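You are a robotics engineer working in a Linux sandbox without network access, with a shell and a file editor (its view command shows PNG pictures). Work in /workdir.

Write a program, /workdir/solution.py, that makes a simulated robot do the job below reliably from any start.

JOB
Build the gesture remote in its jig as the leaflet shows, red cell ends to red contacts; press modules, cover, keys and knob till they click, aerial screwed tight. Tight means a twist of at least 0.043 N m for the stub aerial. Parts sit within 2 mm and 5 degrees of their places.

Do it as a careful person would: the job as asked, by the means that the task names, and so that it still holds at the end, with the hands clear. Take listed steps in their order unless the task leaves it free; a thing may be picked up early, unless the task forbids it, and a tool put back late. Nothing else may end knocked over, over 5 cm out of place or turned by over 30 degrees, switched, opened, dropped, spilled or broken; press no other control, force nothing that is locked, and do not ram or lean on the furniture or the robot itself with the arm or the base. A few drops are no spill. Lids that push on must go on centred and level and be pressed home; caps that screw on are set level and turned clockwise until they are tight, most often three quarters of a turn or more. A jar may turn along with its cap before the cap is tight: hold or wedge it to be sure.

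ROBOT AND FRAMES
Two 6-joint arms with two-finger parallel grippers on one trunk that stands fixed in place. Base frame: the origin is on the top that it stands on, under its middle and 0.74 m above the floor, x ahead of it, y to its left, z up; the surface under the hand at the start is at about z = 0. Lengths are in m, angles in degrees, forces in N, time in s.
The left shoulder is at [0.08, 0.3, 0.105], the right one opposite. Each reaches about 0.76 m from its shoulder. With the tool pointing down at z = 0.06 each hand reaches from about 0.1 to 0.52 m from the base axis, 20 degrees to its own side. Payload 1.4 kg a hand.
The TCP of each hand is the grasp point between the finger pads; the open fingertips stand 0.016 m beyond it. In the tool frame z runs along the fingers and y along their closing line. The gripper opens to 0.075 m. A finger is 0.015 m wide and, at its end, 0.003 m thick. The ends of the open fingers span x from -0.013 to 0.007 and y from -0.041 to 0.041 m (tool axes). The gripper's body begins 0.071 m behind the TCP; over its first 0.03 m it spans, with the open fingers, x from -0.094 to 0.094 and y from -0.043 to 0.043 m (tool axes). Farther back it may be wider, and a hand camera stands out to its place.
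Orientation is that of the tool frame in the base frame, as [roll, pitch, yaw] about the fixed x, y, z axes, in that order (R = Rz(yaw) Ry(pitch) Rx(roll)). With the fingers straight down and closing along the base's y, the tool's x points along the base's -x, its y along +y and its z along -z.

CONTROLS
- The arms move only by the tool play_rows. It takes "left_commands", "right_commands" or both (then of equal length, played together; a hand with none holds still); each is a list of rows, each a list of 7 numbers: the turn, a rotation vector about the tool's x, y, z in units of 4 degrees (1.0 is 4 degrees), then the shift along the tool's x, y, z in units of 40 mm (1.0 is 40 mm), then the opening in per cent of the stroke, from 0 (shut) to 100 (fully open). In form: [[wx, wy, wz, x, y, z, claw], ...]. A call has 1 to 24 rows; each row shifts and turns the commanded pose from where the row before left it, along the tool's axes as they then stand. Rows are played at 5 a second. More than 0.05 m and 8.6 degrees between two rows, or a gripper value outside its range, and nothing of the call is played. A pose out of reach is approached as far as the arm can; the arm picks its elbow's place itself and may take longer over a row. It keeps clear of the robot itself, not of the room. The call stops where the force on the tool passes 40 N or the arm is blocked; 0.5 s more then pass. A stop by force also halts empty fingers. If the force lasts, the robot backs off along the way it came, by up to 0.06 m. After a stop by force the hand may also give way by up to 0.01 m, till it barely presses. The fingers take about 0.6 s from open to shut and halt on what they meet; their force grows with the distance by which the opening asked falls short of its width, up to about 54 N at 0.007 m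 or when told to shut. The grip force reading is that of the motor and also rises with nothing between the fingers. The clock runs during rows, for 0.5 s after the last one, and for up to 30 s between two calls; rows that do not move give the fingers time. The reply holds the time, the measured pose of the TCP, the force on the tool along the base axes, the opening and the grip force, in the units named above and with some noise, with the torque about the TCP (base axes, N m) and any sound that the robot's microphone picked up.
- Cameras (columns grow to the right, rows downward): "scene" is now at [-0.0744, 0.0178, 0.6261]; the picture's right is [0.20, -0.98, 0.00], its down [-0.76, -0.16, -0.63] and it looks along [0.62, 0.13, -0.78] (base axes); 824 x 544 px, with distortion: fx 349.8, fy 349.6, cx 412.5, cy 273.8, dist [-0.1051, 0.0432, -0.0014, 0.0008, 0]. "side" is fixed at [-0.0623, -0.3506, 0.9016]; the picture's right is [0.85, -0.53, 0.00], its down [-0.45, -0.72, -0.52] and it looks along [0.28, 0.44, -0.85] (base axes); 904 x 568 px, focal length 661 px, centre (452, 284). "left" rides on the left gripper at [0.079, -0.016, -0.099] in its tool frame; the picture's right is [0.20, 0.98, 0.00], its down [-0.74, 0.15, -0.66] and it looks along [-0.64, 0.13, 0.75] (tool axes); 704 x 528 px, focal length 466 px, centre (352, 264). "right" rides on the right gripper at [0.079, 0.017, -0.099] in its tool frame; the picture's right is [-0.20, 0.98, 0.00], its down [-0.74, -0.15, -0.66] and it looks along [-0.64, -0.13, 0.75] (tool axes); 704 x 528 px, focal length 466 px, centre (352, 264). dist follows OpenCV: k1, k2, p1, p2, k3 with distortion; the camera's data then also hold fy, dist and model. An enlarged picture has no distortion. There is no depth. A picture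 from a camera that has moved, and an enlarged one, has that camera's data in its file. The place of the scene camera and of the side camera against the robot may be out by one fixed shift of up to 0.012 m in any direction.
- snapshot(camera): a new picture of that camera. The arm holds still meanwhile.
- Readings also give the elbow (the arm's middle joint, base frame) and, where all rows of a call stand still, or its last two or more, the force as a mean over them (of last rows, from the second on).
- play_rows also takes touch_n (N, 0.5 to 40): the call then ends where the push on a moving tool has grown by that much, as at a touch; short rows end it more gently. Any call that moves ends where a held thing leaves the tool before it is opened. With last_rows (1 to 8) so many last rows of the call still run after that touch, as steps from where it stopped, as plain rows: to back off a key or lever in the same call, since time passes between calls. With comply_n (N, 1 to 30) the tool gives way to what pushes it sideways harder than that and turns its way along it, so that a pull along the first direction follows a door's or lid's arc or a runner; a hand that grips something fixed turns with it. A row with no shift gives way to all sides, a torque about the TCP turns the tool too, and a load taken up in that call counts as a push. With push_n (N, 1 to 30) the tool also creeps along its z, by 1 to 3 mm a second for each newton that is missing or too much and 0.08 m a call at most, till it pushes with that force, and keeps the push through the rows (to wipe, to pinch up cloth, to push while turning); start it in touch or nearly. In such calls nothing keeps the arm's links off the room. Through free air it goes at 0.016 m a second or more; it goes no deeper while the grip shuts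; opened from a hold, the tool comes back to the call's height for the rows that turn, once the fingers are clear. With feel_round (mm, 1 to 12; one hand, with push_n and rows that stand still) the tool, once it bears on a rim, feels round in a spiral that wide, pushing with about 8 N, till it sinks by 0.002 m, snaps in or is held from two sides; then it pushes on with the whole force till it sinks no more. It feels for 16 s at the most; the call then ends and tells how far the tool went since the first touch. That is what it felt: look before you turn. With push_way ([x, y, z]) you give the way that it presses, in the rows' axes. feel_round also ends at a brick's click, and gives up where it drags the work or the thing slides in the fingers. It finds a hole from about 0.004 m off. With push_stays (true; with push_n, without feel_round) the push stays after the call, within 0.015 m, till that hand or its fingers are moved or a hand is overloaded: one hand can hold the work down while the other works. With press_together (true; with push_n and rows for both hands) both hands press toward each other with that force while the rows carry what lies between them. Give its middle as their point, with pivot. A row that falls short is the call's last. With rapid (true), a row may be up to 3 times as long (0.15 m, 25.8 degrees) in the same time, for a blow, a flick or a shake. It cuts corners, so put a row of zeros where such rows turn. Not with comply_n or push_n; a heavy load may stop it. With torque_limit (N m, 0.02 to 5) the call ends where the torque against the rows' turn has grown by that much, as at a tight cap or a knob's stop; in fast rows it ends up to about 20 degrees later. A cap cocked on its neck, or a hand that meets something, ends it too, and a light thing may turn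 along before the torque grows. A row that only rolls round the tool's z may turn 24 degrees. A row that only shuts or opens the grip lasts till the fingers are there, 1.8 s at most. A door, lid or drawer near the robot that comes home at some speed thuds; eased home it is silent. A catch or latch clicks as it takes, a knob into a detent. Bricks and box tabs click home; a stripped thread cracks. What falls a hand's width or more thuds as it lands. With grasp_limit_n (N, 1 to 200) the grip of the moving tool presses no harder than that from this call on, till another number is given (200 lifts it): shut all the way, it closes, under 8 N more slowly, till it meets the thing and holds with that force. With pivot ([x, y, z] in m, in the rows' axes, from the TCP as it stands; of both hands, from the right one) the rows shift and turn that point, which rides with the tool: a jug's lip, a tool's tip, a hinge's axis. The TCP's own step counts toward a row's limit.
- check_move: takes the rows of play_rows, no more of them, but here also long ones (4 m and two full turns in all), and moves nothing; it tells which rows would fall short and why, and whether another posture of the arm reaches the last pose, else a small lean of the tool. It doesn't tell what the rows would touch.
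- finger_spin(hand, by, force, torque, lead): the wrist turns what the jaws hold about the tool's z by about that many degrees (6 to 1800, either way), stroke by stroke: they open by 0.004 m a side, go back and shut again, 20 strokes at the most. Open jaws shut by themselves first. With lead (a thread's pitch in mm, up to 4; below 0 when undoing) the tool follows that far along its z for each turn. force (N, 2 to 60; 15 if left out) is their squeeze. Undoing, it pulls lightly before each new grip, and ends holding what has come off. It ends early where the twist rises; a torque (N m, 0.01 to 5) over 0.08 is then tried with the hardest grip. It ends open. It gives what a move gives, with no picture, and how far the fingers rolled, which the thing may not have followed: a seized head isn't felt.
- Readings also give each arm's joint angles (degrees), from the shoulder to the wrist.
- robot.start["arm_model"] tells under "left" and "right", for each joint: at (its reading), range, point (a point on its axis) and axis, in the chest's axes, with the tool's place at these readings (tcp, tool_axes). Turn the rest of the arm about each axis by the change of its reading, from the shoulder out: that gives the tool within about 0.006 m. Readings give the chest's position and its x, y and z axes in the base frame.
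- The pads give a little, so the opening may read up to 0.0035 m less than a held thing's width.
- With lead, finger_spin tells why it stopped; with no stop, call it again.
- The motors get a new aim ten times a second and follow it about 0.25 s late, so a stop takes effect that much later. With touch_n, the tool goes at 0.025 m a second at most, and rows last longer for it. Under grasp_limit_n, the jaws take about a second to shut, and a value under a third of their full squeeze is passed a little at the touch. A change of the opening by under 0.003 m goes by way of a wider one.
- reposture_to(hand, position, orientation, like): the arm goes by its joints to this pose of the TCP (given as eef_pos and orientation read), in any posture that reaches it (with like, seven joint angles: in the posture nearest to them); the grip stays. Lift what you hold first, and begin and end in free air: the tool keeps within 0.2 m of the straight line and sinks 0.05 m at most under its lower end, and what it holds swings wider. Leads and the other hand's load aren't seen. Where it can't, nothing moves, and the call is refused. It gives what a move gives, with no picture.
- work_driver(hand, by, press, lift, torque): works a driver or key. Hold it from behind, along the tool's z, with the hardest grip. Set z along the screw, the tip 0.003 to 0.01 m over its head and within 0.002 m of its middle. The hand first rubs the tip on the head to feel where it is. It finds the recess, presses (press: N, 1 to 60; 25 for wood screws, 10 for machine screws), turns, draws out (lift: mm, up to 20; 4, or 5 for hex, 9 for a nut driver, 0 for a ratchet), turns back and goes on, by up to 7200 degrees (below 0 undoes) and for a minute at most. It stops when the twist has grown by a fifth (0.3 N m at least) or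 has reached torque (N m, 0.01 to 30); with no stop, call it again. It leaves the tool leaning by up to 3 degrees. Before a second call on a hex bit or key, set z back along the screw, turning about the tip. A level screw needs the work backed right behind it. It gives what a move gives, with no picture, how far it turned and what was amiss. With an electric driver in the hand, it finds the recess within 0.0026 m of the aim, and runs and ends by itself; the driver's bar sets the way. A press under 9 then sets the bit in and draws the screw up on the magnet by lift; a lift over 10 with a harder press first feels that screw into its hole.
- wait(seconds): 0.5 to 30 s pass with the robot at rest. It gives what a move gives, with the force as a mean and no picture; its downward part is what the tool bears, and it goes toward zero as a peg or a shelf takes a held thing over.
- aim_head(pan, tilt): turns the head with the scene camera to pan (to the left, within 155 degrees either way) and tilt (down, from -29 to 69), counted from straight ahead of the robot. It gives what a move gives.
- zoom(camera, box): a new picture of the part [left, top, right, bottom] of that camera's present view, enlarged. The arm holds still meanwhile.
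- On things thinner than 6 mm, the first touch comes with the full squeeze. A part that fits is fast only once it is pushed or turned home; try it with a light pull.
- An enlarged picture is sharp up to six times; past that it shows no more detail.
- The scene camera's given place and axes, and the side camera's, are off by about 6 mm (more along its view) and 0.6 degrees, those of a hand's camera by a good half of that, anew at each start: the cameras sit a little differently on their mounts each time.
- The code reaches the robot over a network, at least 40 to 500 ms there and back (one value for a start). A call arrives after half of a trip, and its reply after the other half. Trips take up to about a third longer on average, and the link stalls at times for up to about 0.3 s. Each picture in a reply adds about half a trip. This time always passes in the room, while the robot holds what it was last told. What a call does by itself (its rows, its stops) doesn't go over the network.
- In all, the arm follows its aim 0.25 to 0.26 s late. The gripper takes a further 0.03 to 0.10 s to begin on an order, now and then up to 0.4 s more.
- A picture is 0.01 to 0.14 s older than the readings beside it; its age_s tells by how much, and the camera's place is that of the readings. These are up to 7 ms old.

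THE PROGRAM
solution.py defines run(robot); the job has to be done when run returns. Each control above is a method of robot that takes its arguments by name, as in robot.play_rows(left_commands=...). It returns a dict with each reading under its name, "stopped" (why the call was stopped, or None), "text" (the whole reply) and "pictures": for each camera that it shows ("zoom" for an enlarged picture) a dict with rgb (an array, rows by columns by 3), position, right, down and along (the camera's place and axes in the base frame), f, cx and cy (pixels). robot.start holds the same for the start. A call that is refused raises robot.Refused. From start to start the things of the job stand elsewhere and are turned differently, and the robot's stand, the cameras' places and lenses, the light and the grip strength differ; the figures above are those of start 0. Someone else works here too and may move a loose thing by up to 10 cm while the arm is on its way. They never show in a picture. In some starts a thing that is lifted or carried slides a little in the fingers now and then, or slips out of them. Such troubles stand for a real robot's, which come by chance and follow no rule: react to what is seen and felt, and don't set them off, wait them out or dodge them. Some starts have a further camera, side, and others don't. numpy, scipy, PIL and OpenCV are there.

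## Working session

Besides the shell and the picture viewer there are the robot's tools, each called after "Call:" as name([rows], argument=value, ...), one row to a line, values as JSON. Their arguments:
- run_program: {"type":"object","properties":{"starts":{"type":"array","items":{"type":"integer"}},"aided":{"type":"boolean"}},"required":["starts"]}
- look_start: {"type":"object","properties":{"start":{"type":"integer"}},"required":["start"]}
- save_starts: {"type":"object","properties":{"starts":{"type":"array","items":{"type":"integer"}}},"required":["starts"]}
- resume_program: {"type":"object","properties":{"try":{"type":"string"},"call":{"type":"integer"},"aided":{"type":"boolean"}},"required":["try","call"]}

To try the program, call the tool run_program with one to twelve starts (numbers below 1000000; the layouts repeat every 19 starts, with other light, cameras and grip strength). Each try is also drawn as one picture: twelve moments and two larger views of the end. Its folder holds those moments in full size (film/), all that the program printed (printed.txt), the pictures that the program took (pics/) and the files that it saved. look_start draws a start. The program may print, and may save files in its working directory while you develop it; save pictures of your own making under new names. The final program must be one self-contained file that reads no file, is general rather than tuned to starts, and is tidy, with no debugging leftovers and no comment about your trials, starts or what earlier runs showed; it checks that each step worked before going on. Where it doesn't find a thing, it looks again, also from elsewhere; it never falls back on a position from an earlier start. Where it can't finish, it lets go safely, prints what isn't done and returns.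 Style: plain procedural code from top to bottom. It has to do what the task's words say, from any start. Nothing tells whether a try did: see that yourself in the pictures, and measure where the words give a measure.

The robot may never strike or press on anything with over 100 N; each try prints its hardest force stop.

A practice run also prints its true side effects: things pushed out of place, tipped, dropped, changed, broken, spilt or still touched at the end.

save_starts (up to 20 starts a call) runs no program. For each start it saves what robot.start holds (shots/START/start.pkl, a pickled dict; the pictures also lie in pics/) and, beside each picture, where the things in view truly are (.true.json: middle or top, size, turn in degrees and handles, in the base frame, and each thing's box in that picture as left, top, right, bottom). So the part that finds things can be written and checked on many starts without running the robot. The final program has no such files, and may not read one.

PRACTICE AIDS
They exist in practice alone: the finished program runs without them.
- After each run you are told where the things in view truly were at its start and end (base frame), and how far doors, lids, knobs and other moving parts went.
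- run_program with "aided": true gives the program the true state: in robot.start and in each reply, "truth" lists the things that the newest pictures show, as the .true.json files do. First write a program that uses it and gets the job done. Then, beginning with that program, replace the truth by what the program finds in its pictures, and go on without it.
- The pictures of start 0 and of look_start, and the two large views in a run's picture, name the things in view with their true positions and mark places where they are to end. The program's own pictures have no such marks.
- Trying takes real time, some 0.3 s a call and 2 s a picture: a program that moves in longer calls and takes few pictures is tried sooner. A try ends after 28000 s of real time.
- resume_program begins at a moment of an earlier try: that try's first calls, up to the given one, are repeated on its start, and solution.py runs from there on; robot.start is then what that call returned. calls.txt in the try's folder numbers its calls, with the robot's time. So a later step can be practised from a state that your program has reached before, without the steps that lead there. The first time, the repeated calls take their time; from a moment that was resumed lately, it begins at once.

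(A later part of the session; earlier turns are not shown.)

```bash
cd /workdir; cat src/40_room.py src/45_motion.py
```

```text
# ---------------------------------------------------------------- what stands in the hands' way

def built_solids(job):
    """What can be seen of the remote as far as it is built, in its own frame."""
    done = [part for part in job['parts'] if part['done']]
    kinds = [part['kind'] for part in done]
    if 'cover' in kinds:
        solids, hidden = set_at(place_at(0, 0, BOARD_SEAT), STEMS), ('cell', 'board', 'module')
    else:
        solids, hidden = ([], ('cell',)) if 'board' in kinds else (TRAY_INSIDE, ())
    return TRAY + solids + [solid for part in done if part['kind'] not in hidden for solid in set_at(part['place'], part['solids'])]


def update_bench(job):
    job['bench shape'] = make_shape(built_solids(job) + MAT)


def loose_things(job, but=None):
    return [(part['shape'], part['T']) for part in job['parts']
            if part['T'] is not None and not part['done'] and part is not but]


def fixed_things(job):
    feet = [cone('black', *(arm['foot'][:2] + arm['errors'][6:8]) / MM, 0, 130, 90) for arm in job['arms']]
    posts = feet + [cone('black', 0, 0, 0, 40, 100), cone('black', 0, 0, 0, 600, 50)]
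    return [(job['bench shape'], job['bench']), (make_shape(PEGS + RAILS + LEAFLET + WALL), job['bench']), (make_shape(posts), np.eye(4))]


def within_mat(job, points):
    """How far points lie inside the mat's edge, in m."""
    right, away, _ = np.moveaxis(carry(inverse(job['bench']), points), -1, 0)
    return np.minimum(0.34 - np.abs(right), 0.16 - np.abs(away - 0.015))


def on_table(job, point):
    right, away, _ = carry(inverse(job['bench']), point) / MM
    return TABLE_ENDS[0] < right < TABLE_ENDS[1] and away < 200 and point[0] > 0.02


def height_map(things, centre, half, step):
    """The heights of the things' tops on a square grid."""
    corner, size = centre[:2] - half, int(2 * half / step) + 1
    heights, outlines = np.zeros((size, size), np.float32), []
    for shape, T in things:
        points = carry(T, shape['corners'])
        cells = np.round((points[:, :2] - corner) / step * 16).astype(np.int32)
        outlines += [(points[ring, 2].max(), cells[ring]) for ring in shape['rings']]
    for top, cells in sorted(outlines, key=lambda outline: outline[0]):
        cv2.fillConvexPoly(heights, cv2.convexHull(cells), float(top), shift=4)
    return {'corner': corner, 'step': step, 'heights': heights}


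def widened(chart, margin):
    size = 2 * int(round(margin / chart['step'])) + 1
    return {**chart, 'heights': cv2.dilate(chart['heights'], cv2.getStructuringElement(cv2.MORPH_ELLIPSE, (size, size)))}


def heights_at(chart, points):
    cells = np.clip(((points[..., :2] - chart['corner']) / chart['step'] + 0.5).astype(int), 0, len(chart['heights']) - 1)
    return chart['heights'][cells[..., 1], cells[..., 0]]


def hand_outline():
    """Points on the hand in its own frame, with how far each moves out with the held width and with the gap beside it."""
    points = []
    for z, least, thick in [(15.5, -4, 2), (12.5, -7, 2.8), (9, -10, 3.6), (4, -14.5, 4.5), (-2, -20, 5.4), (-10, -27, 6.5),
                            (-22, -37.5, 11), (-38, -52, 17.5), (-57, -85, 26)]:
        for side in (-1, 1):
            along = np.linspace(least, 7, int(np.ceil((7 - least) / (5 if z > -12 else 15))) + 1)
            points += [(x, side * thick, z, side, side) for x in along]
            points += [(x, side * 0.7, z, side, side * out) for x in (along if z > 15 else (least, 7)) for out in (0, 0.7)]
    points += [(x, y, -58, 0, 0) for x in (-85, -60, -30, 0) for y in (-42, -20, 0, 20, 42)]
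    points += [(x, y, z, 0, 0) for x, z in [(72, -90), (100, -100)] for y in (-32, -10, 10, 32)]
    points += [(x, y, -170, 0, 0) for x in (-80, -10) for y in (-40, 40)]
    return np.array(points) * [MM, MM, MM, 1, 1]


HAND = hand_outline()


def hand_points(T, width, gap):
    sideways = HAND[:, 3] * np.asarray(width)[..., None] / 2 + HAND[:, 4] * gap
    return carry(T, HAND[:, :3]) + sideways[..., None] * T[..., None, :3, 1]


def surroundings(job, centre, but):
    """Height maps round a place, each with the cost of a hand that is clear of it but not of the one before."""
    fixed = fixed_things(job)
    hard, both = [height_map(things, centre, 0.22, MM) for things in (fixed, fixed + loose_things(job, but))]
    return [(widened(both, 4 * MM), 0.0), (widened(both, 2 * MM), 0.6), (widened(both, MM), 1.5), (both, 4.0),
            (widened(hard, MM), 9.0), (hard, 12.0)]


def crowding(charts, T, widths, gap):
    """The cost of the hand's nearness to other things at each of the poses."""
    cost = np.full(len(T), np.inf)
    for first in range(0, len(T), 1500):
        which = np.arange(first, min(first + 1500, len(T)))
        points = hand_points(T[which], widths[which], gap)
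        for chart, price in charts:
            clear = (points[..., 2] > heights_at(chart, points) + 1.2 * MM).all(1)
            cost[which[clear]] = price
            which, points = which[~clear], points[~clear]
    return cost


def arm_balls(arm, q):
    """The centres of balls that cover an arm, from its foot to its hand."""
    shoulder, elbow, wrist, centre = np.moveaxis(arm_points(arm, q), -2, 0)
    links = [a + (b - a) * share for a, b in ((shoulder, elbow), (elbow, wrist)) for share in (0.25, 0.5, 0.75, 1.0)]
    hand = np.array([[-44, 0, -120], [-44, -30, -75], [-44, 30, -75], [-30, 0, -35], [80, 0, -100]]) * MM
    foot = np.broadcast_to(arm['foot'] + 0.04 * UP, shoulder.shape)
    return np.concatenate([np.stack([foot, shoulder] + links + [centre], -2), carry(forward(arm, q), hand)], -2)


BALL_RADII = np.array([48, 45, 40, 40, 50, 60, 45, 35, 35, 42, 50, 38, 42, 42, 30, 26]) * MM
POST_BALLS = np.array([[-0.15 * z, 0, z, 0.025 if z else 0.06] for z in np.arange(0, 0.6, 0.04)])


def body_gap(arm, q):
    """How far an arm keeps from its own foot, the head's post, the other arm and the wall."""
    balls = arm_balls(arm, q).astype(np.float32)
    others = np.linalg.norm(balls[..., 3:, None, :] - arm['keep off'][:, :3].astype(np.float32), axis=-1) - arm['keep off'][:, 3]
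    own = np.linalg.norm(balls[..., 11:, None, :] - balls[..., None, :5, :], axis=-1) - BALL_RADII[:5]
    return np.minimum.reduce([(others.min(-1) - BALL_RADII[3:]).min(-1), (own.min(-1) - BALL_RADII[11:]).min(-1) + 0.015,
                              (arm['wall'] - balls[..., 1] - BALL_RADII).min(-1)])


def rest_pose(arm, swing):
    return tool_pose(arm['foot'] + turn(UP, swing * arm['outward']) @ [0.33, 0, 0.2], swing * arm['outward'], 15)


def mark_out(job):
    """Choose how far aside each arm rests, and note what the other must then keep off."""
    for arm in job['arms']:
        arm['wall'], arm['keep off'] = carry(job['bench'], [TABLE_ENDS[0] * MM, 0, 0])[1] - 0.015, POST_BALLS
        swings = np.arange(-10, 101, 5)
        clear = np.array([body_gap(arm, joints_for(arm, rest_pose(arm, swing))) > 0.025 for swing in swings])
        arm['rest'] = swings[max(np.cumprod(clear).sum() - 1, 0)]
    for arm, other in zip(job['arms'], job['arms'][::-1]):
        arm['keep off'] = np.r_[POST_BALLS, np.c_[arm_balls(other, joints_for(other, rest_pose(other, other['rest']))), BALL_RADII]]


def strain(arm, T, rise=0.03):
    """The cost of tool poses to an arm that must also get that far above them."""
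    q = joints_to_reach(arm, np.stack([T, shifted(T, rise * UP)]))
    room, elbow = joint_room(q).min(0), np.nan_to_num(np.degrees(q[..., 2]).min(0))
    gap = np.full(room.shape, -1.0)
    gap[room > 1] = body_gap(arm, q[0][room > 1])
    cost = ((angle_between(T[..., :3, 2], -UP) / 28) ** 2 + 1.5 * np.clip(1 - room / 7, 0, None)
            + np.clip(45 - elbow, 0, None) / 12 + 5 * np.clip(1 - gap / 0.04, 0, None) ** 2)
    return np.where(gap > 0, cost, np.inf)


# ---------------------------------------------------------------- moving

def note_readings(job, reply):
    for arm in job['arms']:
        arm['read'], arm['opening'] = reading(reply, arm['side']), reply[arm['side'] + '_grip_width']
    return reply


def command_for(arm, T):
    """The pose to ask for, so that the tool truly gets to T."""
    q = joints_to_reach(arm, inverse(arm['fix']) @ T)
    if np.isnan(q).any():
        raise RuntimeError('a pose is out of reach')
    return forward(arm, q)


def rows_through(arm, commands, stride=0.04):
    rows = []
    for A, B in zip([arm['read']] + list(commands), commands):
        step, (mm, degrees) = difference(B, A), apart(B, A)
        count = int(max(mm * MM / stride, degrees / 8)) + 1
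        stations = [nudged(A, step * k / count) for k in range(count + 1)]
        for first, second in zip(stations, stations[1:]):
            D = inverse(first) @ second
            rows.append(np.r_[np.degrees(rotation_vector(D[:3, :3])) / 4, D[:3, 3] / 0.04])
    return rows


def play(job, arm, rows, still=0, **options):
    rows = [[float(x) for x in row] + [arm['claw']] for row in list(rows) + [np.zeros(6)] * still]
    arm['parked'] = None
    for first in range(0, len(rows), 24):
        reply = note_readings(job, job['robot'].play_rows(**{arm['side'] + '_commands': rows[first:first + 24]}, **options))
        log_reply(job, arm, reply, rows, options)  #DEV
        if reply['stopped']:
            break
    return reply


def glide(job, arm, T, still=1, stride=0.04, **options):
    return play(job, arm, rows_through(arm, [command_for(arm, T)], stride), still, **options)


def settle(job, arm, T, within=0.6, tries=3):
    """Correct the hand till it stands within so many mm of a pose."""
    for _ in range(tries):
        mm, degrees = apart(hand_pose(arm), T)
        if mm < within and degrees < 1.5 * within:
            break
        glide(job, arm, T, still=2)


def sink(job, arm, T, rises, square_within=0.5):
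    """Come down on a pose by way of these heights in mm, mending at each what the joints' friction left of the last step.

    The wrist has the most play, so it is left alone while it is nearly square.
    """
    tip = FINGERTIP * UP if arm['held'] is None else arm['in hand'][:3, 3]
    for rise in rises:
        aim, now = shifted(T, rise * MM * UP), hand_pose(arm)
        if aim[2, 3] < now[2, 3]:
            if apart(aim, now)[1] < square_within:
                aim = shifted(now, carry(aim, tip) - carry(now, tip))
            glide(job, arm, aim, stride=0.012)
            log(job, '   sink', rise, (carry(hand_pose(arm), tip) - carry(T, tip)) / MM, (difference(hand_pose(arm), T) * DEV_UNITS)[3:])  #DEV


def set_opening(arm, width):
    arm['claw'] = float(np.clip(width / 0.075 * 100, 0, 100))


def lifted(arm, q, floor, pull):
    """Joint angles with the tool at least that high and drawn in, leaning it outward as far as the wrist needs."""
    T = forward(arm, q)
    across = turn(UP, np.degrees(q[:, 0])) @ ASIDE
    spots = T[:, :3, 3] + np.clip(floor - T[:, 2, 3], 0, None)[:, None] * UP - pull[:, None] * np.cross(across, UP)
    trials = joints_for(arm, pose(spots, turn(across, -np.arange(0, 62, 2.0)[:, None]) @ T[:, :3, :3]))
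    fits = joint_room(trials) >= np.minimum(joint_room(q) - 0.01, 1.0)
    return np.where(fits.any(0)[:, None], trials[fits.argmax(0), np.arange(len(q))], q)


def load_points(arm):
    """Points on the hand and what it holds, in the tool frame."""
    points = hand_points(np.eye(4), max(arm['opening'], arm['claw'] * 0.00075 * (arm['held'] is None)), 0.0)[::3]
    if arm['held'] is None:
        return points
    shape = arm['held']['shape']
    grid = np.stack(np.meshgrid(*[np.linspace(a, b, int((b - a) / 0.025) + 2) for a, b in zip(shape['low'], shape['high'])]), -1)
    return np.vstack([points, carry(arm['in hand'], grid.reshape(-1, 3))])


def route(job, arm, goal):
    """Joint angles on a way up, across and down to the goal's, clear of everything."""
    start = joints_for(arm, arm['read'])
    ends = forward(arm, np.array([start, goal]))
    mm, degrees = apart(*ends)
    far = mm > 60 or degrees > 30
    chart = widened(height_map(fixed_things(job) + loose_things(job, arm['held']), np.array([0.2, 0.0]), 0.8, 0.005), 0.012)
    share = np.linspace(0, 1, int(max(mm / 25, np.degrees(np.abs(goal - start)).max() / 5)) + 2)
    between, points, best = start + share[:, None] * (goal - start), load_points(arm), (np.inf, None)
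    for floor in np.arange(ends[:, 2, 3].min(), 0.27, 0.015):
        for pull in (0, 0.04, -0.04, 0.08):
            if 10 * (floor + abs(pull)) < best[0]:
                way = lifted(arm, between, floor, pull * np.clip(3 * np.sin(np.pi * share), 0, 1))
                swept = carry(true_pose(arm, way), points)
                sunk = np.maximum(heights_at(chart, swept) + 0.012, 0.072 * far) - swept[..., 2]
                risk = np.clip(np.maximum(sunk.max(1), 0.015 - body_gap(arm, way)), 0, 0.02).sum()
                cost = 10 * (floor + abs(pull)) + 100 * risk
                best = min(best, (cost, way), key=lambda pair: pair[0])
    rise = [lifted(arm, np.array([q] * 4), np.linspace(z, forward(arm, top)[2, 3], 5)[:4], np.zeros(4))
            for q, z, top in [(start, ends[0, 2, 3], best[1][0]), (goal, ends[1, 2, 3], best[1][-1])]]
    return np.vstack([rise[0], best[1], rise[1][::-1]])


def thinned(commands):
    """The poses without those that a single row can pass by."""
    kept = [commands[0]]
    for here, then in zip(commands[1:], commands[2:]):
        mm, degrees = apart(then, kept[-1])
        legs = np.diff([kept[-1][:3, 3], here[:3, 3], then[:3, 3]], axis=0)
        if mm > 39 or degrees > 7.9 or np.linalg.norm(np.cross(*legs)) > 0.004 * max(mm * MM, 0.002):
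            kept.append(here)
    return kept[1:] + [commands[-1]]


def travel(job, arm, T):
    """Take the hand to a pose by a safe way, with the other arm parked."""
    if apart(hand_pose(arm), T)[0] > 60:
        arm['fix'] = np.eye(4)
    goal = joints_for(arm, command_for(arm, T))
    for _ in range(3):
        reply = play(job, arm, rows_through(arm, thinned(forward(arm, route(job, arm, goal)))), 1)
        mm, degrees = apart(hand_pose(arm), T)
        if mm < 20 and degrees < 6:
            return settle(job, arm, T, 2.5)
        log(job, 'travel fell short', mm, degrees, reply['stopped'])  #DEV
    raise RuntimeError('the %s hand did not get through' % arm['side'])


def park(job, arm, short_by=0):
    """Put an arm aside, out of the other's way and the scene camera's."""
    swing = max(arm['rest'] - short_by, -25)
    if arm['parked'] != swing:
        travel(job, arm, rest_pose(arm, swing))
        arm['parked'] = swing


def take_turn(job, arm):
    """Clear the bench for this arm."""
    for other in job['arms']:
        if other is not arm:
            park(job, other)
```

```bash
cd /workdir; cat src/50_views.py src/55_find.py
```

```text
# ---------------------------------------------------------------- cameras, and where they truly are

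MAT_TINT = np.log([COLOURS['mat'][0] / COLOURS['mat'][1], 1, COLOURS['mat'][2] / COLOURS['mat'][1]])
GROUND = make_shape(TABLE)


def arm_of(job, camera):
    return next((arm for arm in job['arms'] if arm['side'] == camera), None)


def camera_now(job, camera):
    arm, eye = arm_of(job, camera), job['eyes'][camera]
    return hand_pose(arm) @ arm['mount'] @ arm['camera'] if arm else camera_pose(eye['picture']) @ eye['fix']


def zoom_box(job, camera, point, span):
    """The part of a camera's view that shows about that many metres round a point."""
    picture = job['eyes'][camera]['picture']
    x, y, z = carry(inverse(camera_now(job, camera)), point)
    flat, size = np.array([x, y]) / z, np.array(picture['rgb'].shape[1::-1])
    if picture.get('dist') is not None:
        flat = flat * (1 + picture['dist'][0] * (flat @ flat) + picture['dist'][1] * (flat @ flat) ** 2)
    half = size / 2 * np.clip(span / z * picture['f'] / size[1], 1 / 6, 1)
    centre = np.clip(flat * picture['f'] + [picture['cx'], picture['cy']], half, size - half)
    return [int(round(v)) for v in np.r_[centre - half, centre + half]]


def take_view(job, camera, point=None, span=None):
    """A new view from a camera: the whole of it, or enlarged round a point."""
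    arm, eye = arm_of(job, camera), job['eyes'][camera]
    if point is None:
        picture = eye['picture'] = job['robot'].snapshot(camera=camera)['pictures'][camera]
    else:
        picture = job['robot'].zoom(camera=camera, box=zoom_box(job, camera, point, span))['pictures']['zoom']
    view = {**make_view(picture, (1, 1, 1) if eye['gain'] is None else eye['gain']), 'camera': camera}
    if arm:
        arm['read'] = view['T'] @ inverse(arm['camera'])
        aim_view(job, view)
    else:
        view['T'] = view['T'] @ eye['fix']
    return view


def aim_view(job, view):
    """Put a hand's view where that hand is now known to be, with the hand and its load in front."""
    arm = arm_of(job, view['camera'])
    view['T'], view['in front'] = camera_now(job, arm['side']), [(make_shape(finger_solids(arm['opening']) + PALM), hand_pose(arm))]


def bench_things(job):
    return [(job['bench shape'], job['bench']), (GROUND, job['bench'])]


def picture_grid(view, count=30):
    return np.stack(np.meshgrid(*[np.linspace(3, size - 4, count) for size in view['size']]), -1).reshape(-1, 2)


def gain_from_mat(colours):
    """The gains that give the mat its known tint, from colours that are mostly the mat's."""
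    bright = colours[colours.sum(1) >= np.median(colours.sum(1))] + 1.0
    return np.exp(MAT_TINT - np.median(np.log(bright / bright[:, 1:2]), 0)).astype(np.float32)


def balance_colours(job, view):
    """Learn a camera's colour cast from the mat."""
    grid = picture_grid(view, 50)
    expected = look_along(view, bench_things(job) + loose_things(job) + view['in front'], grid)[4]
    colours = sample(cv2.blur(view['raw'], (5, 5)).astype(np.float32), grid[expected == PALETTE.index('mat')])
    greenness = np.log((colours[:, 1] + 1) / (colours[:, 0] + 1))
    if len(colours) > 50:
        view['gain'] = job['eyes'][view['camera']]['gain'] = gain_from_mat(colours[np.abs(greenness - np.median(greenness)) < 0.12])


def find_bench(job):
    """Find the mat and the jig on it; they fix the frame in which everything else is measured."""
    view = take_view(job, 'scene')
    step = 4 * MM
    x, y = np.meshgrid(np.arange(0.0, 0.72, step), np.arange(-0.8, 0.8, step))
    pixels = project(view, np.stack([x, y, 0 * x + MAT_TOP], -1))
    plan = sample(smooth_image(view, 1.0), pixels) + 1
    usable = in_picture(view, pixels) & (plan.sum(2) > 0.5 * np.median(plan.sum(2)))
    greenness = np.log(plan[..., 1] / plan[..., 0])
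    mat_level = np.percentile(greenness[usable], 92)
    is_mat = usable & (np.abs(greenness - mat_level) < 0.12)
    view['gain'] = job['eyes']['scene']['gain'] = gain_from_mat(plan[is_mat])
    evidence = np.where(is_mat, 1.0, np.where(usable & (greenness < mat_level), -1.0, 0.0)).astype(np.float32)
    u, v = np.meshgrid(np.arange(-55, 56) * step, np.arange(-100, 101) * step)
    best = (-np.inf, None)
    for facing in range(-105, -74, 3):
        right, away, _ = np.moveaxis(np.stack([u, v, 0 * u], -1) @ turn(UP, facing) / MM, -1, 0)
        pattern = np.where((np.abs(right) < 340) & (np.abs(away - 15) < 160), 1.0, -1.0)
        pattern[(np.abs(right) < 92) & (np.abs(away) < 60)] = -3.0
        _, score, _, (column, row) = cv2.minMaxLoc(cv2.matchTemplate(evidence, pattern.astype(np.float32), cv2.TM_CCORR))
        best = max(best, (score, pose([x[0, column + 55], y[row + 100, 0], MAT_TOP], turn(UP, facing))), key=lambda pair: pair[0])
    shape, T = job['bench shape'], best[1]
    T = fit_edges([view], shape, T, [(GROUND, T)], weights=spread(12, 1.2), reaches=(8, 5, 3), count=900)[0]
    close = take_view(job, 'scene', T[:3, 3], 0.2)
    T = coarse_align(close, shape, T, [(GROUND, T)], 25)
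    T, share, _ = fit_edges([view, close], shape, T, [(GROUND, T)], weights=spread(12, 1.2), reaches=(6, 4, 3, 2), count=900)
    log(job, 'bench', share, T[:3, 3] / MM, heading(T[:3, 0]))  #DEV
    if share < 0.25:
        return False
    job['bench'] = pose(at_height(view, project(view, T[:3, 3]), MAT_TOP), turn(UP, heading(T[:3, 0])))
    job['eyes']['scene']['fix'] = inverse(view['T'] @ inverse(job['eyes']['scene']['fix'])) @ job['bench'] @ inverse(T) @ view['T']
    return True


def held_things(arm):
    return [] if arm['held'] is None else [(arm['held']['shape'], hand_pose(arm) @ arm['in hand'])]


def locate_hand(job, arm, view, mm=2.0, degrees=0.5, learn=False):
    """Correct where a hand is taken to be, by the bench in its view. Gives the share of the bench's edges that were met."""
    shape, bench, hand = job['bench shape'], job['bench'], hand_pose(arm)
    others = [(GROUND, bench)] + loose_things(job, arm['held']) + held_things(arm)
    prior = weights_from(spread(mm, degrees), hand[:3, 3] - bench[:3, 3])
    scale = view['f'] / job['eyes'][arm['side']]['picture']['f']
    reaches = [int(r * scale ** 0.7) for r in ((14, 8, 4, 3) if mm > 1 else (6, 3, 2))]
    fits = [fit_edges([view], shape, bench, others, bench, prior, reaches, 700)]
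    for further in (0, -0.01, 0.01) if mm > 3 else ():
        for T, reach, twists in ((bench, 70, (-5, -2.5, 0, 2.5, 5)), (max(fits, key=lambda fit: fit[1])[0], 28, (-1.5, 0, 1.5))):
            T = coarse_align(view, shape, shifted(T, further * view['T'][:3, 2]), others, reach, twists)
            fits.append(fit_edges([view], shape, T, others, bench, prior, reaches, 500))
    T, share, weights = max(fits, key=lambda fit: fit[1])
    log(job, 'locate', arm['side'], share, difference(bench @ inverse(T) @ hand, hand) * DEV_UNITS)  #DEV
    if share > 0.2:
        arm['fix'] = bench @ inverse(T) @ arm['fix']
        aim_view(job, view)
        if learn:
            seen = weights_from(weights - 0.99 * prior, bench[:3, 3] - hand[:3, 3])
            arm['sightings'].append((joints_for(arm, arm['read']), view['T'], loosened(seen, spread(0.5, 0.15))))
    return share


def locate_fingers(job, arm, view):
    """Learn how the camera sits on the hand, from the fingers in its view."""
    hand, fingers = hand_pose(arm), make_shape(finger_solids(arm['opening']))
    local = {**view, 'T': arm['camera'], 'in front': []}
    known = inverse(arm['mount'])
    if 'mount weights' not in arm:
        arm['mount weights'] = weights_from(spread(3, 0.3), arm['camera'][:3, 3])
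        T = coarse_align(local, fingers, known, [], 20)
    else:
        T = known
    T, share, weights = fit_edges([local], fingers, T, [], known, arm['mount weights'], (8, 4, 3))
    log(job, 'fingers', arm['side'], share, difference(T, np.eye(4)) * DEV_UNITS)  #DEV
    if share > 0.12:
        arm['mount'], arm['mount weights'] = inverse(T), loosened(weights, spread(0.7, 0.3))
        aim_view(job, view)


def viewpoint(job, arm, target, swivel=0, pitch=0, lean=0):
    """A pose from which the hand's camera sees a point, as near as can be to the one wished for."""
    wish = np.array([swivel, pitch, lean, 0.08])
    trials = np.stack(np.meshgrid(swivel + np.arange(-60, 61, 20), np.arange(-20, 61, 10), [0, lean],
                                  np.arange(0.08, 0.36, 0.02)), -1).reshape(-1, 4)
    T = tool_pose(target, heading(target - arm['foot']) + trials[:, 0], trials[:, 1], trials[:, 2])
    T = shifted(T, -trials[:, 3:] * (T[:, :3, :3] @ unit(np.array([-0.45, 0, 1]))) - 0.045 * T[:, :3, 0])
    chart = widened(height_map(fixed_things(job) + loose_things(job, arm['held']), target, 0.5, 0.005), 0.02)
    swept = carry(T, load_points(arm))
    clear = (swept[..., 2] > np.maximum(heights_at(chart, swept) + 0.015, 0.085)).all(1)
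    q = joints_to_reach(arm, T)
    clear &= (joint_room(q) > 4) & (body_gap(arm, q) > 0.02)
    cost = np.where(clear, np.sum(((trials - wish) / [30, 15, 15, 0.05]) ** 2, 1), np.inf)
    if not np.isfinite(cost.min()):
        raise RuntimeError('no place to look from')
    return T[cost.argmin()]


def calibrate_arm(job, arm):
    """Look at the tray from several sides, and at the mat's near corner, to learn the arm's errors."""
    take_turn(job, arm)
    tray, corner = carry(job['bench'], np.array([[0, 0, 10], [-340 * arm['outward'], -145, 0]]) * MM)
    for count, (target, *wish) in enumerate([(tray, 0, 5, 0), (tray, 70, 0, 0), (tray, 20, 30, 18), (tray, -20, 0, -18),
                                             (tray, -70, 0, 0)]):
        set_opening(arm, (0.075, 0.02)[count % 2])
        travel(job, arm, viewpoint(job, arm, target, *wish))
        view = take_view(job, arm['side'])
        if not arm['sightings']:
            balance_colours(job, view)
        locate_fingers(job, arm, view)
        locate_hand(job, arm, view, *((6, 1.5) if arm['sightings'] else (12, 4)), learn=True)
        log_view(job, 'calibrate', view, bench_things(job)[:1] + view['in front'])  #DEV
        if arm['sightings']:
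            calibrate(arm)
        arm['fix'] = np.eye(4)
    log(job, 'errors', arm['errors'] / ERROR_SIZES)  #DEV
    if len(arm['sightings']) < 2:
        raise RuntimeError('the %s hand could not see the tray' % arm['side'])


# ---------------------------------------------------------------- finding the parts

def set_exposure(job, view):
    """Scale a view's brightness so that mat and table look as they should."""
    grid = picture_grid(view, 24)
    expected = look_along(view, bench_things(job) + loose_things(job) + view['in front'], grid)[4]
    scales = np.geomspace(0.2, 2.5, 60, dtype=np.float32)
    seen = sample(smooth_image(view, 1.5), grid)
    fits = np.log(TINT_ODDS[expected, tint_index(seen * scales[:, None, None])] + 1e-5).sum(1)
    view['gain'] = view['gain'] * scales[(gaussian_filter(fits, 2) - 10 * np.log(scales) ** 2).argmax()]


def outline_mask(view, things, grow):
    mask = np.zeros(view['size'][::-1], np.uint8)
    for shape, T in things:
        points = carry(T, shape['corners'])
        pixels, ahead = project(view, points), carry(inverse(view['T']), points)[:, 2] > 0.02
        for ring in shape['rings']:
            if ahead[ring].all():
                cv2.fillConvexPoly(mask, cv2.convexHull(np.clip(pixels[ring], -2e4, 2e4).astype(np.int32)), 1)
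    return cv2.dilate(mask, np.ones((2 * int(grow) + 1,) * 2, np.uint8)) > 0


def robot_mask(job, view):
    """Where a view may show the robot."""
    if view['in front']:
        return outline_mask(view, view['in front'] + held_things(arm_of(job, view['camera'])), 3)
    solids, hands = [cone('any', 0, 0, 0, 45, 115), box('any', -40, 0, 0, 200, 100, 50)], []
    for arm in job['arms']:
        foot = arm['foot'][:2] + arm['errors'][6:8]
        solids += [box('any', *foot / MM - [6, 0], 0, 5, 92, 210), cone('any', *foot / MM, 0, 140, 90)]
        balls = arm_balls(arm, joints_for(arm, arm['read'])) / MM
        solids += [cone('any', x, y, z - 0.7 * r, z + 0.7 * r, 2.2 * r, sides=8) for (x, y, z), r in zip(balls, BALL_RADII / MM)]
        hands.append((make_shape(finger_solids(arm['opening']) + PALM), hand_pose(arm)))
    return outline_mask(view, hands + [(make_shape(solids), np.eye(4))], 2)


def unexplained_patches(job, view):
    """Patches in a view that have a loose part's colour and are no known thing; small black ones come last."""
    shares = colour_shares(smooth_image(view))
    scale = view['f'] / max(view['T'][2, 3], 0.1)
    known, robot = outline_mask(view, loose_things(job), 3 * MM * scale + 1), robot_mask(job, view)
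    built, patches = built_solids(job), []
    for colour in {part['colour'] for part in job['parts'] if not part['done']}:
        same = [solid for solid in built if LOOKS_LIKE.get(solid[0], solid[0]) in (colour, 'any')
                or (solid[0], colour) == ('board', 'green')]
        mask = (shares[colour] + shares['green'] * (colour == 'board') > 0.5) & ~known
        if same:
            mask &= ~outline_mask(view, [(make_shape(same), job['bench'])], 2.5 * MM * scale + 1)
        core = np.ones((max(2, int((6 if colour in ('white', 'black') else 1.5) * MM * scale + 0.5)),) * 2, np.uint8)
        _, labels, stats, middles = cv2.connectedComponentsWithStats(cv2.morphologyEx(mask.astype(np.uint8), cv2.MORPH_OPEN, core))
        on_robot = np.bincount(labels[robot], minlength=len(stats)) / stats[:, 4].clip(1)
        largest = max(part['shape']['radius'] for part in job['parts'] if part['colour'] == colour and not part['done'])
        for (_, _, wide, high, area), middle, share in zip(stats[1:], middles[1:], on_robot[1:]):
            point = at_height(view, middle, MAT_TOP)
            metres = carry(inverse(view['T']), point)[2] / view['f']
            if (on_table(job, point) and metres > 0 and 25 * MM ** 2 < area * metres ** 2 < 6 * largest ** 2
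                    and (share < 0.25 or colour not in ('white', 'black'))):
                patches.append({'colour': colour, 'pixel': middle, 'point': point, 'size': max(wide, high) * metres,
                                'area': area * metres ** 2})
    return sorted(patches, key=lambda patch: (patch['colour'] in ('black', 'white') and patch['area'] < 0.002, -patch['area']))


def evidence_maps(view, part, pixels, cell):
    """For each of a part's colours: how much the pixels speak for it and against the ground."""
    own = {LOOKS_LIKE.get(name, name) for name in part['shape']['colours']}
    shares = colour_shares(sample(smooth_image(view, max(0.5, 0.3 * cell)), pixels), own)
    ground = shares['mat'] + shares['wood']
    shares['board'] = shares['green'] = shares['board'] + shares['green']
    usable = in_picture(view, pixels, 1) & (sample(outline_mask(view, view['in front'], 2).astype(np.float32), pixels) < 0.5)
    maps = {name: 0.5 - 0.8 * ground if name == 'any' else 1.4 * shares[name] - 0.4 - 0.4 * ground for name in own}
    return {name: (value * usable).astype(np.float32) for name, value in maps.items()}


def painted(view, part, T, pixels, nearer_than=np.inf):
    """Which of the pixels a part at T would show in each of its colours; sides count less, as they mirror the ground."""
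    shape = part['shape']
    distance, face = cast_rays(shape, T, view['T'][:3, 3], rays(view, pixels.reshape(-1, 2)))
    names = np.array([LOOKS_LIKE.get(name, name) for name in shape['colours']])[shape['owner'][face]]
    weight = (distance < nearer_than) * np.where((names == 'white') & (shape['planes'][face, :3] @ T[2, :3] < 0.4), 0.2, 1.0)
    return {name: ((names == name) * weight).reshape(pixels.shape[:2]).astype(np.float32) for name in set(names)}


def pixel_window(middle, cell, half):
    steps = np.arange(-half, half + 1) * cell
    return np.stack(np.meshgrid(steps, steps), -1) + middle


def resting_pose(view, part, R, pixel, level):
    """A part turned by R, with its middle at the pixel and its lowest point at the level."""
    shape = part['shape']
    rise = -((shape['corners'] - shape['middle']) @ R[2]).min()
    return pose(at_height(view, pixel, level + rise), R) @ pose(-shape['middle'])


def lowest(part, T):
    return carry(T, part['shape']['corners'])[:, 2].min()


def agreement(job, view, part, T):
    """How much of the view a part at T explains, in square mm, and what share of its own outline that is."""
    middle = carry(T, part['shape']['middle'])
    metres = np.linalg.norm(middle - view['T'][:3, 3]) / view['f']
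    cell = 1.2 * part['shape']['radius'] / metres / 24
    pixels = pixel_window(project(view, middle), cell, 24)
    behind = look_along(view, bench_things(job)[:1], pixels.reshape(-1, 2))[0] + 3 * MM
    maps, masks = evidence_maps(view, part, pixels, cell), painted(view, part, T, pixels, behind)
    total = sum((maps[name] * mask).sum() for name, mask in masks.items())
    shown = sum(((maps[name] != 0) * mask).sum() for name, mask in masks.items())
    return total * (cell * metres / MM) ** 2, total / max(shown, 0.4 * sum(mask.sum() for mask in masks.values()), 1)


def bore_forward(view, part, T):
    """Turn a cap's pose end for end if the end that faces the camera says so."""
    height = part['shape']['high'][2]
    facing = T[:3, 2] @ unit(view['T'][:3, 3] - T[:3, 3])
    ring = carry(turns_about(UP, 16), np.array([[1.0, 0, 0], [2.0, 0, 0], [4.8, 0, 0], [5.8, 0, 0]]) * MM)
    light = sample(smooth_image(view), project(view, carry(T, ring + UP * height * (facing > 0)))).sum(-1)
    hollow = np.median(light[:, :2]) < 0.85 * np.median(light[:, 2:])
    if abs(facing) > 0.25 and hollow != (facing < 0):
        return T @ pose(UP * height, turn(ASIDE, 180))
    return T


def propped(job, part, T):
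    """Whether a part at T lies in one of its own ways, or leans on something."""
    if tipping(part, T[2, :3])[0] < 6:
        return True
    corners = carry(T, part['shape']['corners'])
    points = np.vstack([np.linspace(corners[a], corners[b], 8) for a, b in part['shape']['edges']])
    chart = height_map(fixed_things(job) + loose_things(job, part), T[:3, 3], part['shape']['radius'] + 0.02, MM)
    heights = heights_at(widened(chart, 2 * MM), points)
    return np.any((heights > points[:, 2] - 2.5 * MM) & (heights > points[:, 2].min() + 3 * MM))


def refine(job, view, part, T, tilt, twists=(0,)):
    """Fit a loose part's edges, letting it tilt by about that many degrees. Gives the pose and how good it is."""
    shape, big = part['shape'], part['shape']['radius'] > 0.05
    others = bench_things(job) + loose_things(job, part)
    size = view['f'] / np.linalg.norm(T[:3, 3] - view['T'][:3, 3]) * MM
    rise = 10 if big else 2.5 if view['in front'] else 0.5 + tilt / 4
    weights = weights_from(spread([20, 20, rise], [tilt, tilt, 12]), T[:3, :3] @ shape['middle'])
    aligned = coarse_align(view, shape, T, others, int((12 if big else 4) * size) + 1, twists)
    reaches = [int(np.clip(r * size, 2, 24)) for r in ((6, 3, 1.5, 1) if big else (2.4, 1.3, 0.7))]
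    T, share, _ = fit_edges([view], shape, aligned, others, T, weights, reaches, 250)
    area, fill = agreement(job, view, part, T)
    return {'part': part, 'T': T, 'share': share, 'fill': fill, 'score': area * (0.3 + share) * (1 if propped(job, part, T) else 0.7)}


def likely_poses(job, view, part, pixel, reach):
    """The poses, lying any way within some metres of a pixel, in which a part best covers its colours; and how they may tilt."""
    shape, ground = part['shape'], at_height(view, pixel, MAT_TOP)
    cell = 1.25 * shape['radius'] * view['f'] / np.linalg.norm(ground - view['T'][:3, 3]) / 16
    slack = int(np.ceil(reach / (1.25 * shape['radius'] / 16)))
    maps = evidence_maps(view, part, pixel_window(pixel, cell, 16 + slack), cell)
    window, trials, chosen = pixel_window(pixel, cell, 16), [], []
    level = MAT_TOP * (within_mat(job, ground) > -0.005)
    for index, up in enumerate(part['lies']):
        same = np.sum(carry(part['turns'], up[None])[:, 0] @ up > 0.999)
        for facing in np.arange(0, 360 / same, 15):
            R = turn(UP, facing) @ turn_between(up, UP)
            masks = painted(view, part, resting_pose(view, part, R, pixel, level), window)
            scores = sum(cv2.matchTemplate(maps[name], mask, cv2.TM_CCORR) for name, mask in masks.items())
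            _, score, _, at = cv2.minMaxLoc(scores)
            trials.append((score * (1.15 if index == 0 else 1), index, R, pixel + (np.array(at) - slack) * cell))
    trials.sort(key=lambda trial: -trial[0])
    for score, index, R, middle in trials:
        alike = [other for other in chosen if other[0] == index]
        if score > max(0.75 * trials[0][0], 0) and len(chosen) < 6 and len(alike) < 2 and all(
                apart(pose(R=R) @ part['turns'], pose(R=other[1]))[1].min() > 35 for other in alike):
            chosen.append((index, R, middle))
    poses = []
    for index, R, middle in chosen:
        built = view['T'][2, 3] + rays(view, middle)[2] * min(look_along(view, bench_things(job), middle[None])[0][0], 2)
        for level in (0, MAT_TOP, built):
            T = resting_pose(view, part, R, middle, level)
            inside = within_mat(job, carry(T, shape['middle']))
            if (inside < 0.008 if level == 0 else inside > -0.002 if level == MAT_TOP else level > MAT_TOP + 2 * MM):
                poses.append((T, 1 if index == 0 else 2.5 if index < len(part['rests']) else 9))
    return poses


def search(job, view, part, pixel, reach):
    """The likeliest pose of a part near a pixel, with how good it is; or None."""
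    twists = (0, -5, 5) if part['shape']['radius'] > 0.02 else (0,)
    known = [] if part['T'] is None or np.linalg.norm(project(view, carry(part['T'], part['shape']['middle'])) - pixel) > 1 else [part['T']]
    found = ([refine(job, view, part, T, tilt, twists) for T, tilt in likely_poses(job, view, part, pixel, reach)]
             + [refine(job, view, part, T, 1.5, twists) for T in known])
    log(job, '  search', part['name'], [(round(f['score']), round(float(f['share']), 2), round(float(f['fill']), 2), round(float(angle_between(f['T'][:3, 2], UP)))) for f in found])  #DEV
    best = max(found, key=lambda one: one['score'], default=None)
    if best is None or best['fill'] < 0.3:
        return None
    freed = refine(job, view, part, best['T'], 8)
    best = freed if freed['score'] > 1.07 * best['score'] else best
    if part['kind'] in ('key', 'knob'):
        best['T'] = bore_forward(view, part, best['T'])
    return best if best['share'] > 0.28 else None


def well_in_view(view, part, T):
    pixels = project(view, carry(T, part['shape']['corners']))
    return in_picture(view, pixels, 3).mean() > (0.6 if part['shape']['radius'] > 0.05 else 0.97)


def is_missing(job, part):
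    return part['T'] is None and not part['done'] and all(arm['held'] is not part for arm in job['arms'])


def covered(view, things, pixel):
    return outline_mask(view, things, 4)[tuple(np.round(pixel[::-1]).astype(int))]


def forget_absent(job, view):
    """Forget the places of loose parts where the view shows bare ground."""
    robot, shares = robot_mask(job, view), colour_shares(smooth_image(view))
    for part in job['parts']:
        if part['T'] is not None and not part['done'] and well_in_view(view, part, part['T']):
            outline = outline_mask(view, [(part['shape'], part['T'])], 0)
            rows, columns = np.nonzero(outline & ~robot)
            if len(rows) > 0.8 * outline.sum() > 0:
                some = np.c_[columns, rows][::len(rows) // 200 + 1]
                open_to_view = look_along(view, [(part['shape'], part['T'])] + bench_things(job)[:1], some)[1] != 1
                if open_to_view.mean() > 0.7 and (shares['mat'] + shares['wood'])[rows, columns].mean() > 0.88:
                    log(job, 'gone', part['name'])  #DEV
                    part['T'] = None


def explain_view(job, view):
    """Give the unexplained patches in a view to the missing parts that suit them best."""
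    taken = []
    for patch in unexplained_patches(job, view)[:10]:
        kinds = {part['name']: part for part in job['parts'][::-1] if is_missing(job, part) and part['colour'] == patch['colour']
                 and 0.03 < patch['area'] / part['shape']['radius'] ** 2 < 6}
        if not covered(view, taken, patch['pixel']):
            found = [search(job, view, part, patch['pixel'], 0.9 * part['shape']['radius']) for part in kinds.values()]
            best = max([one for one in found if one], key=lambda one: one['score'], default=None)
            if best:
                part = best['part']
                taken.append((part['shape'], best['T']))
                if well_in_view(view, part, best['T']) and best['share'] * best['fill'] > 0.2:
                    part['T'] = best['T']
                    log(job, 'found', part['name'], carry(best['T'], part['shape']['middle']) / MM, angle_between(best['T'][:3, 2], UP), best['share'], best['fill'])  #DEV


def scan(job, camera):
    """Look over all that a camera sees, with a closer look at each patch that may be a missing part."""
    view = take_view(job, camera)
    if job['eyes'][camera]['gain'] is None:
        balance_colours(job, view)
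    set_exposure(job, view)
    forget_absent(job, view)
    log_view(job, 'scan ' + camera, view, loose_things(job))  #DEV
    looked = []
    for patch in unexplained_patches(job, view):
        if (any(is_missing(job, part) and part['colour'] == patch['colour'] for part in job['parts']) and len(looked) < 25
                and not covered(view, loose_things(job), patch['pixel'])
                and all(np.linalg.norm(patch['point'] - point) > 0.02 for point in looked)):
            looked.append(patch['point'])
            close = take_view(job, camera, patch['point'], max(0.1, 1.5 * patch['size']))
            set_exposure(job, close)
            explain_view(job, close)
            log_view(job, 'close ' + patch['colour'], close, loose_things(job))  #DEV


def aim_head(job, pan):
    note_readings(job, job['robot'].aim_head(pan=float(pan), tilt=55))


def survey(job, wanted):
    """Look for parts with the head, with the arms put in one place and another. False if some stay missing."""
    def missing():
        return any(is_missing(job, part) for part in wanted)

    ahead = heading(job['bench'][:3, 3]) / 2
    for short_by in (0, 50, 100):
        for arm in job['arms'] if missing() else []:
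            park(job, arm, short_by)
        for pan in (ahead, ahead + 30, ahead - 30):
            if missing():
                aim_head(job, pan)
                scan(job, 'scene')
    return not missing()
```

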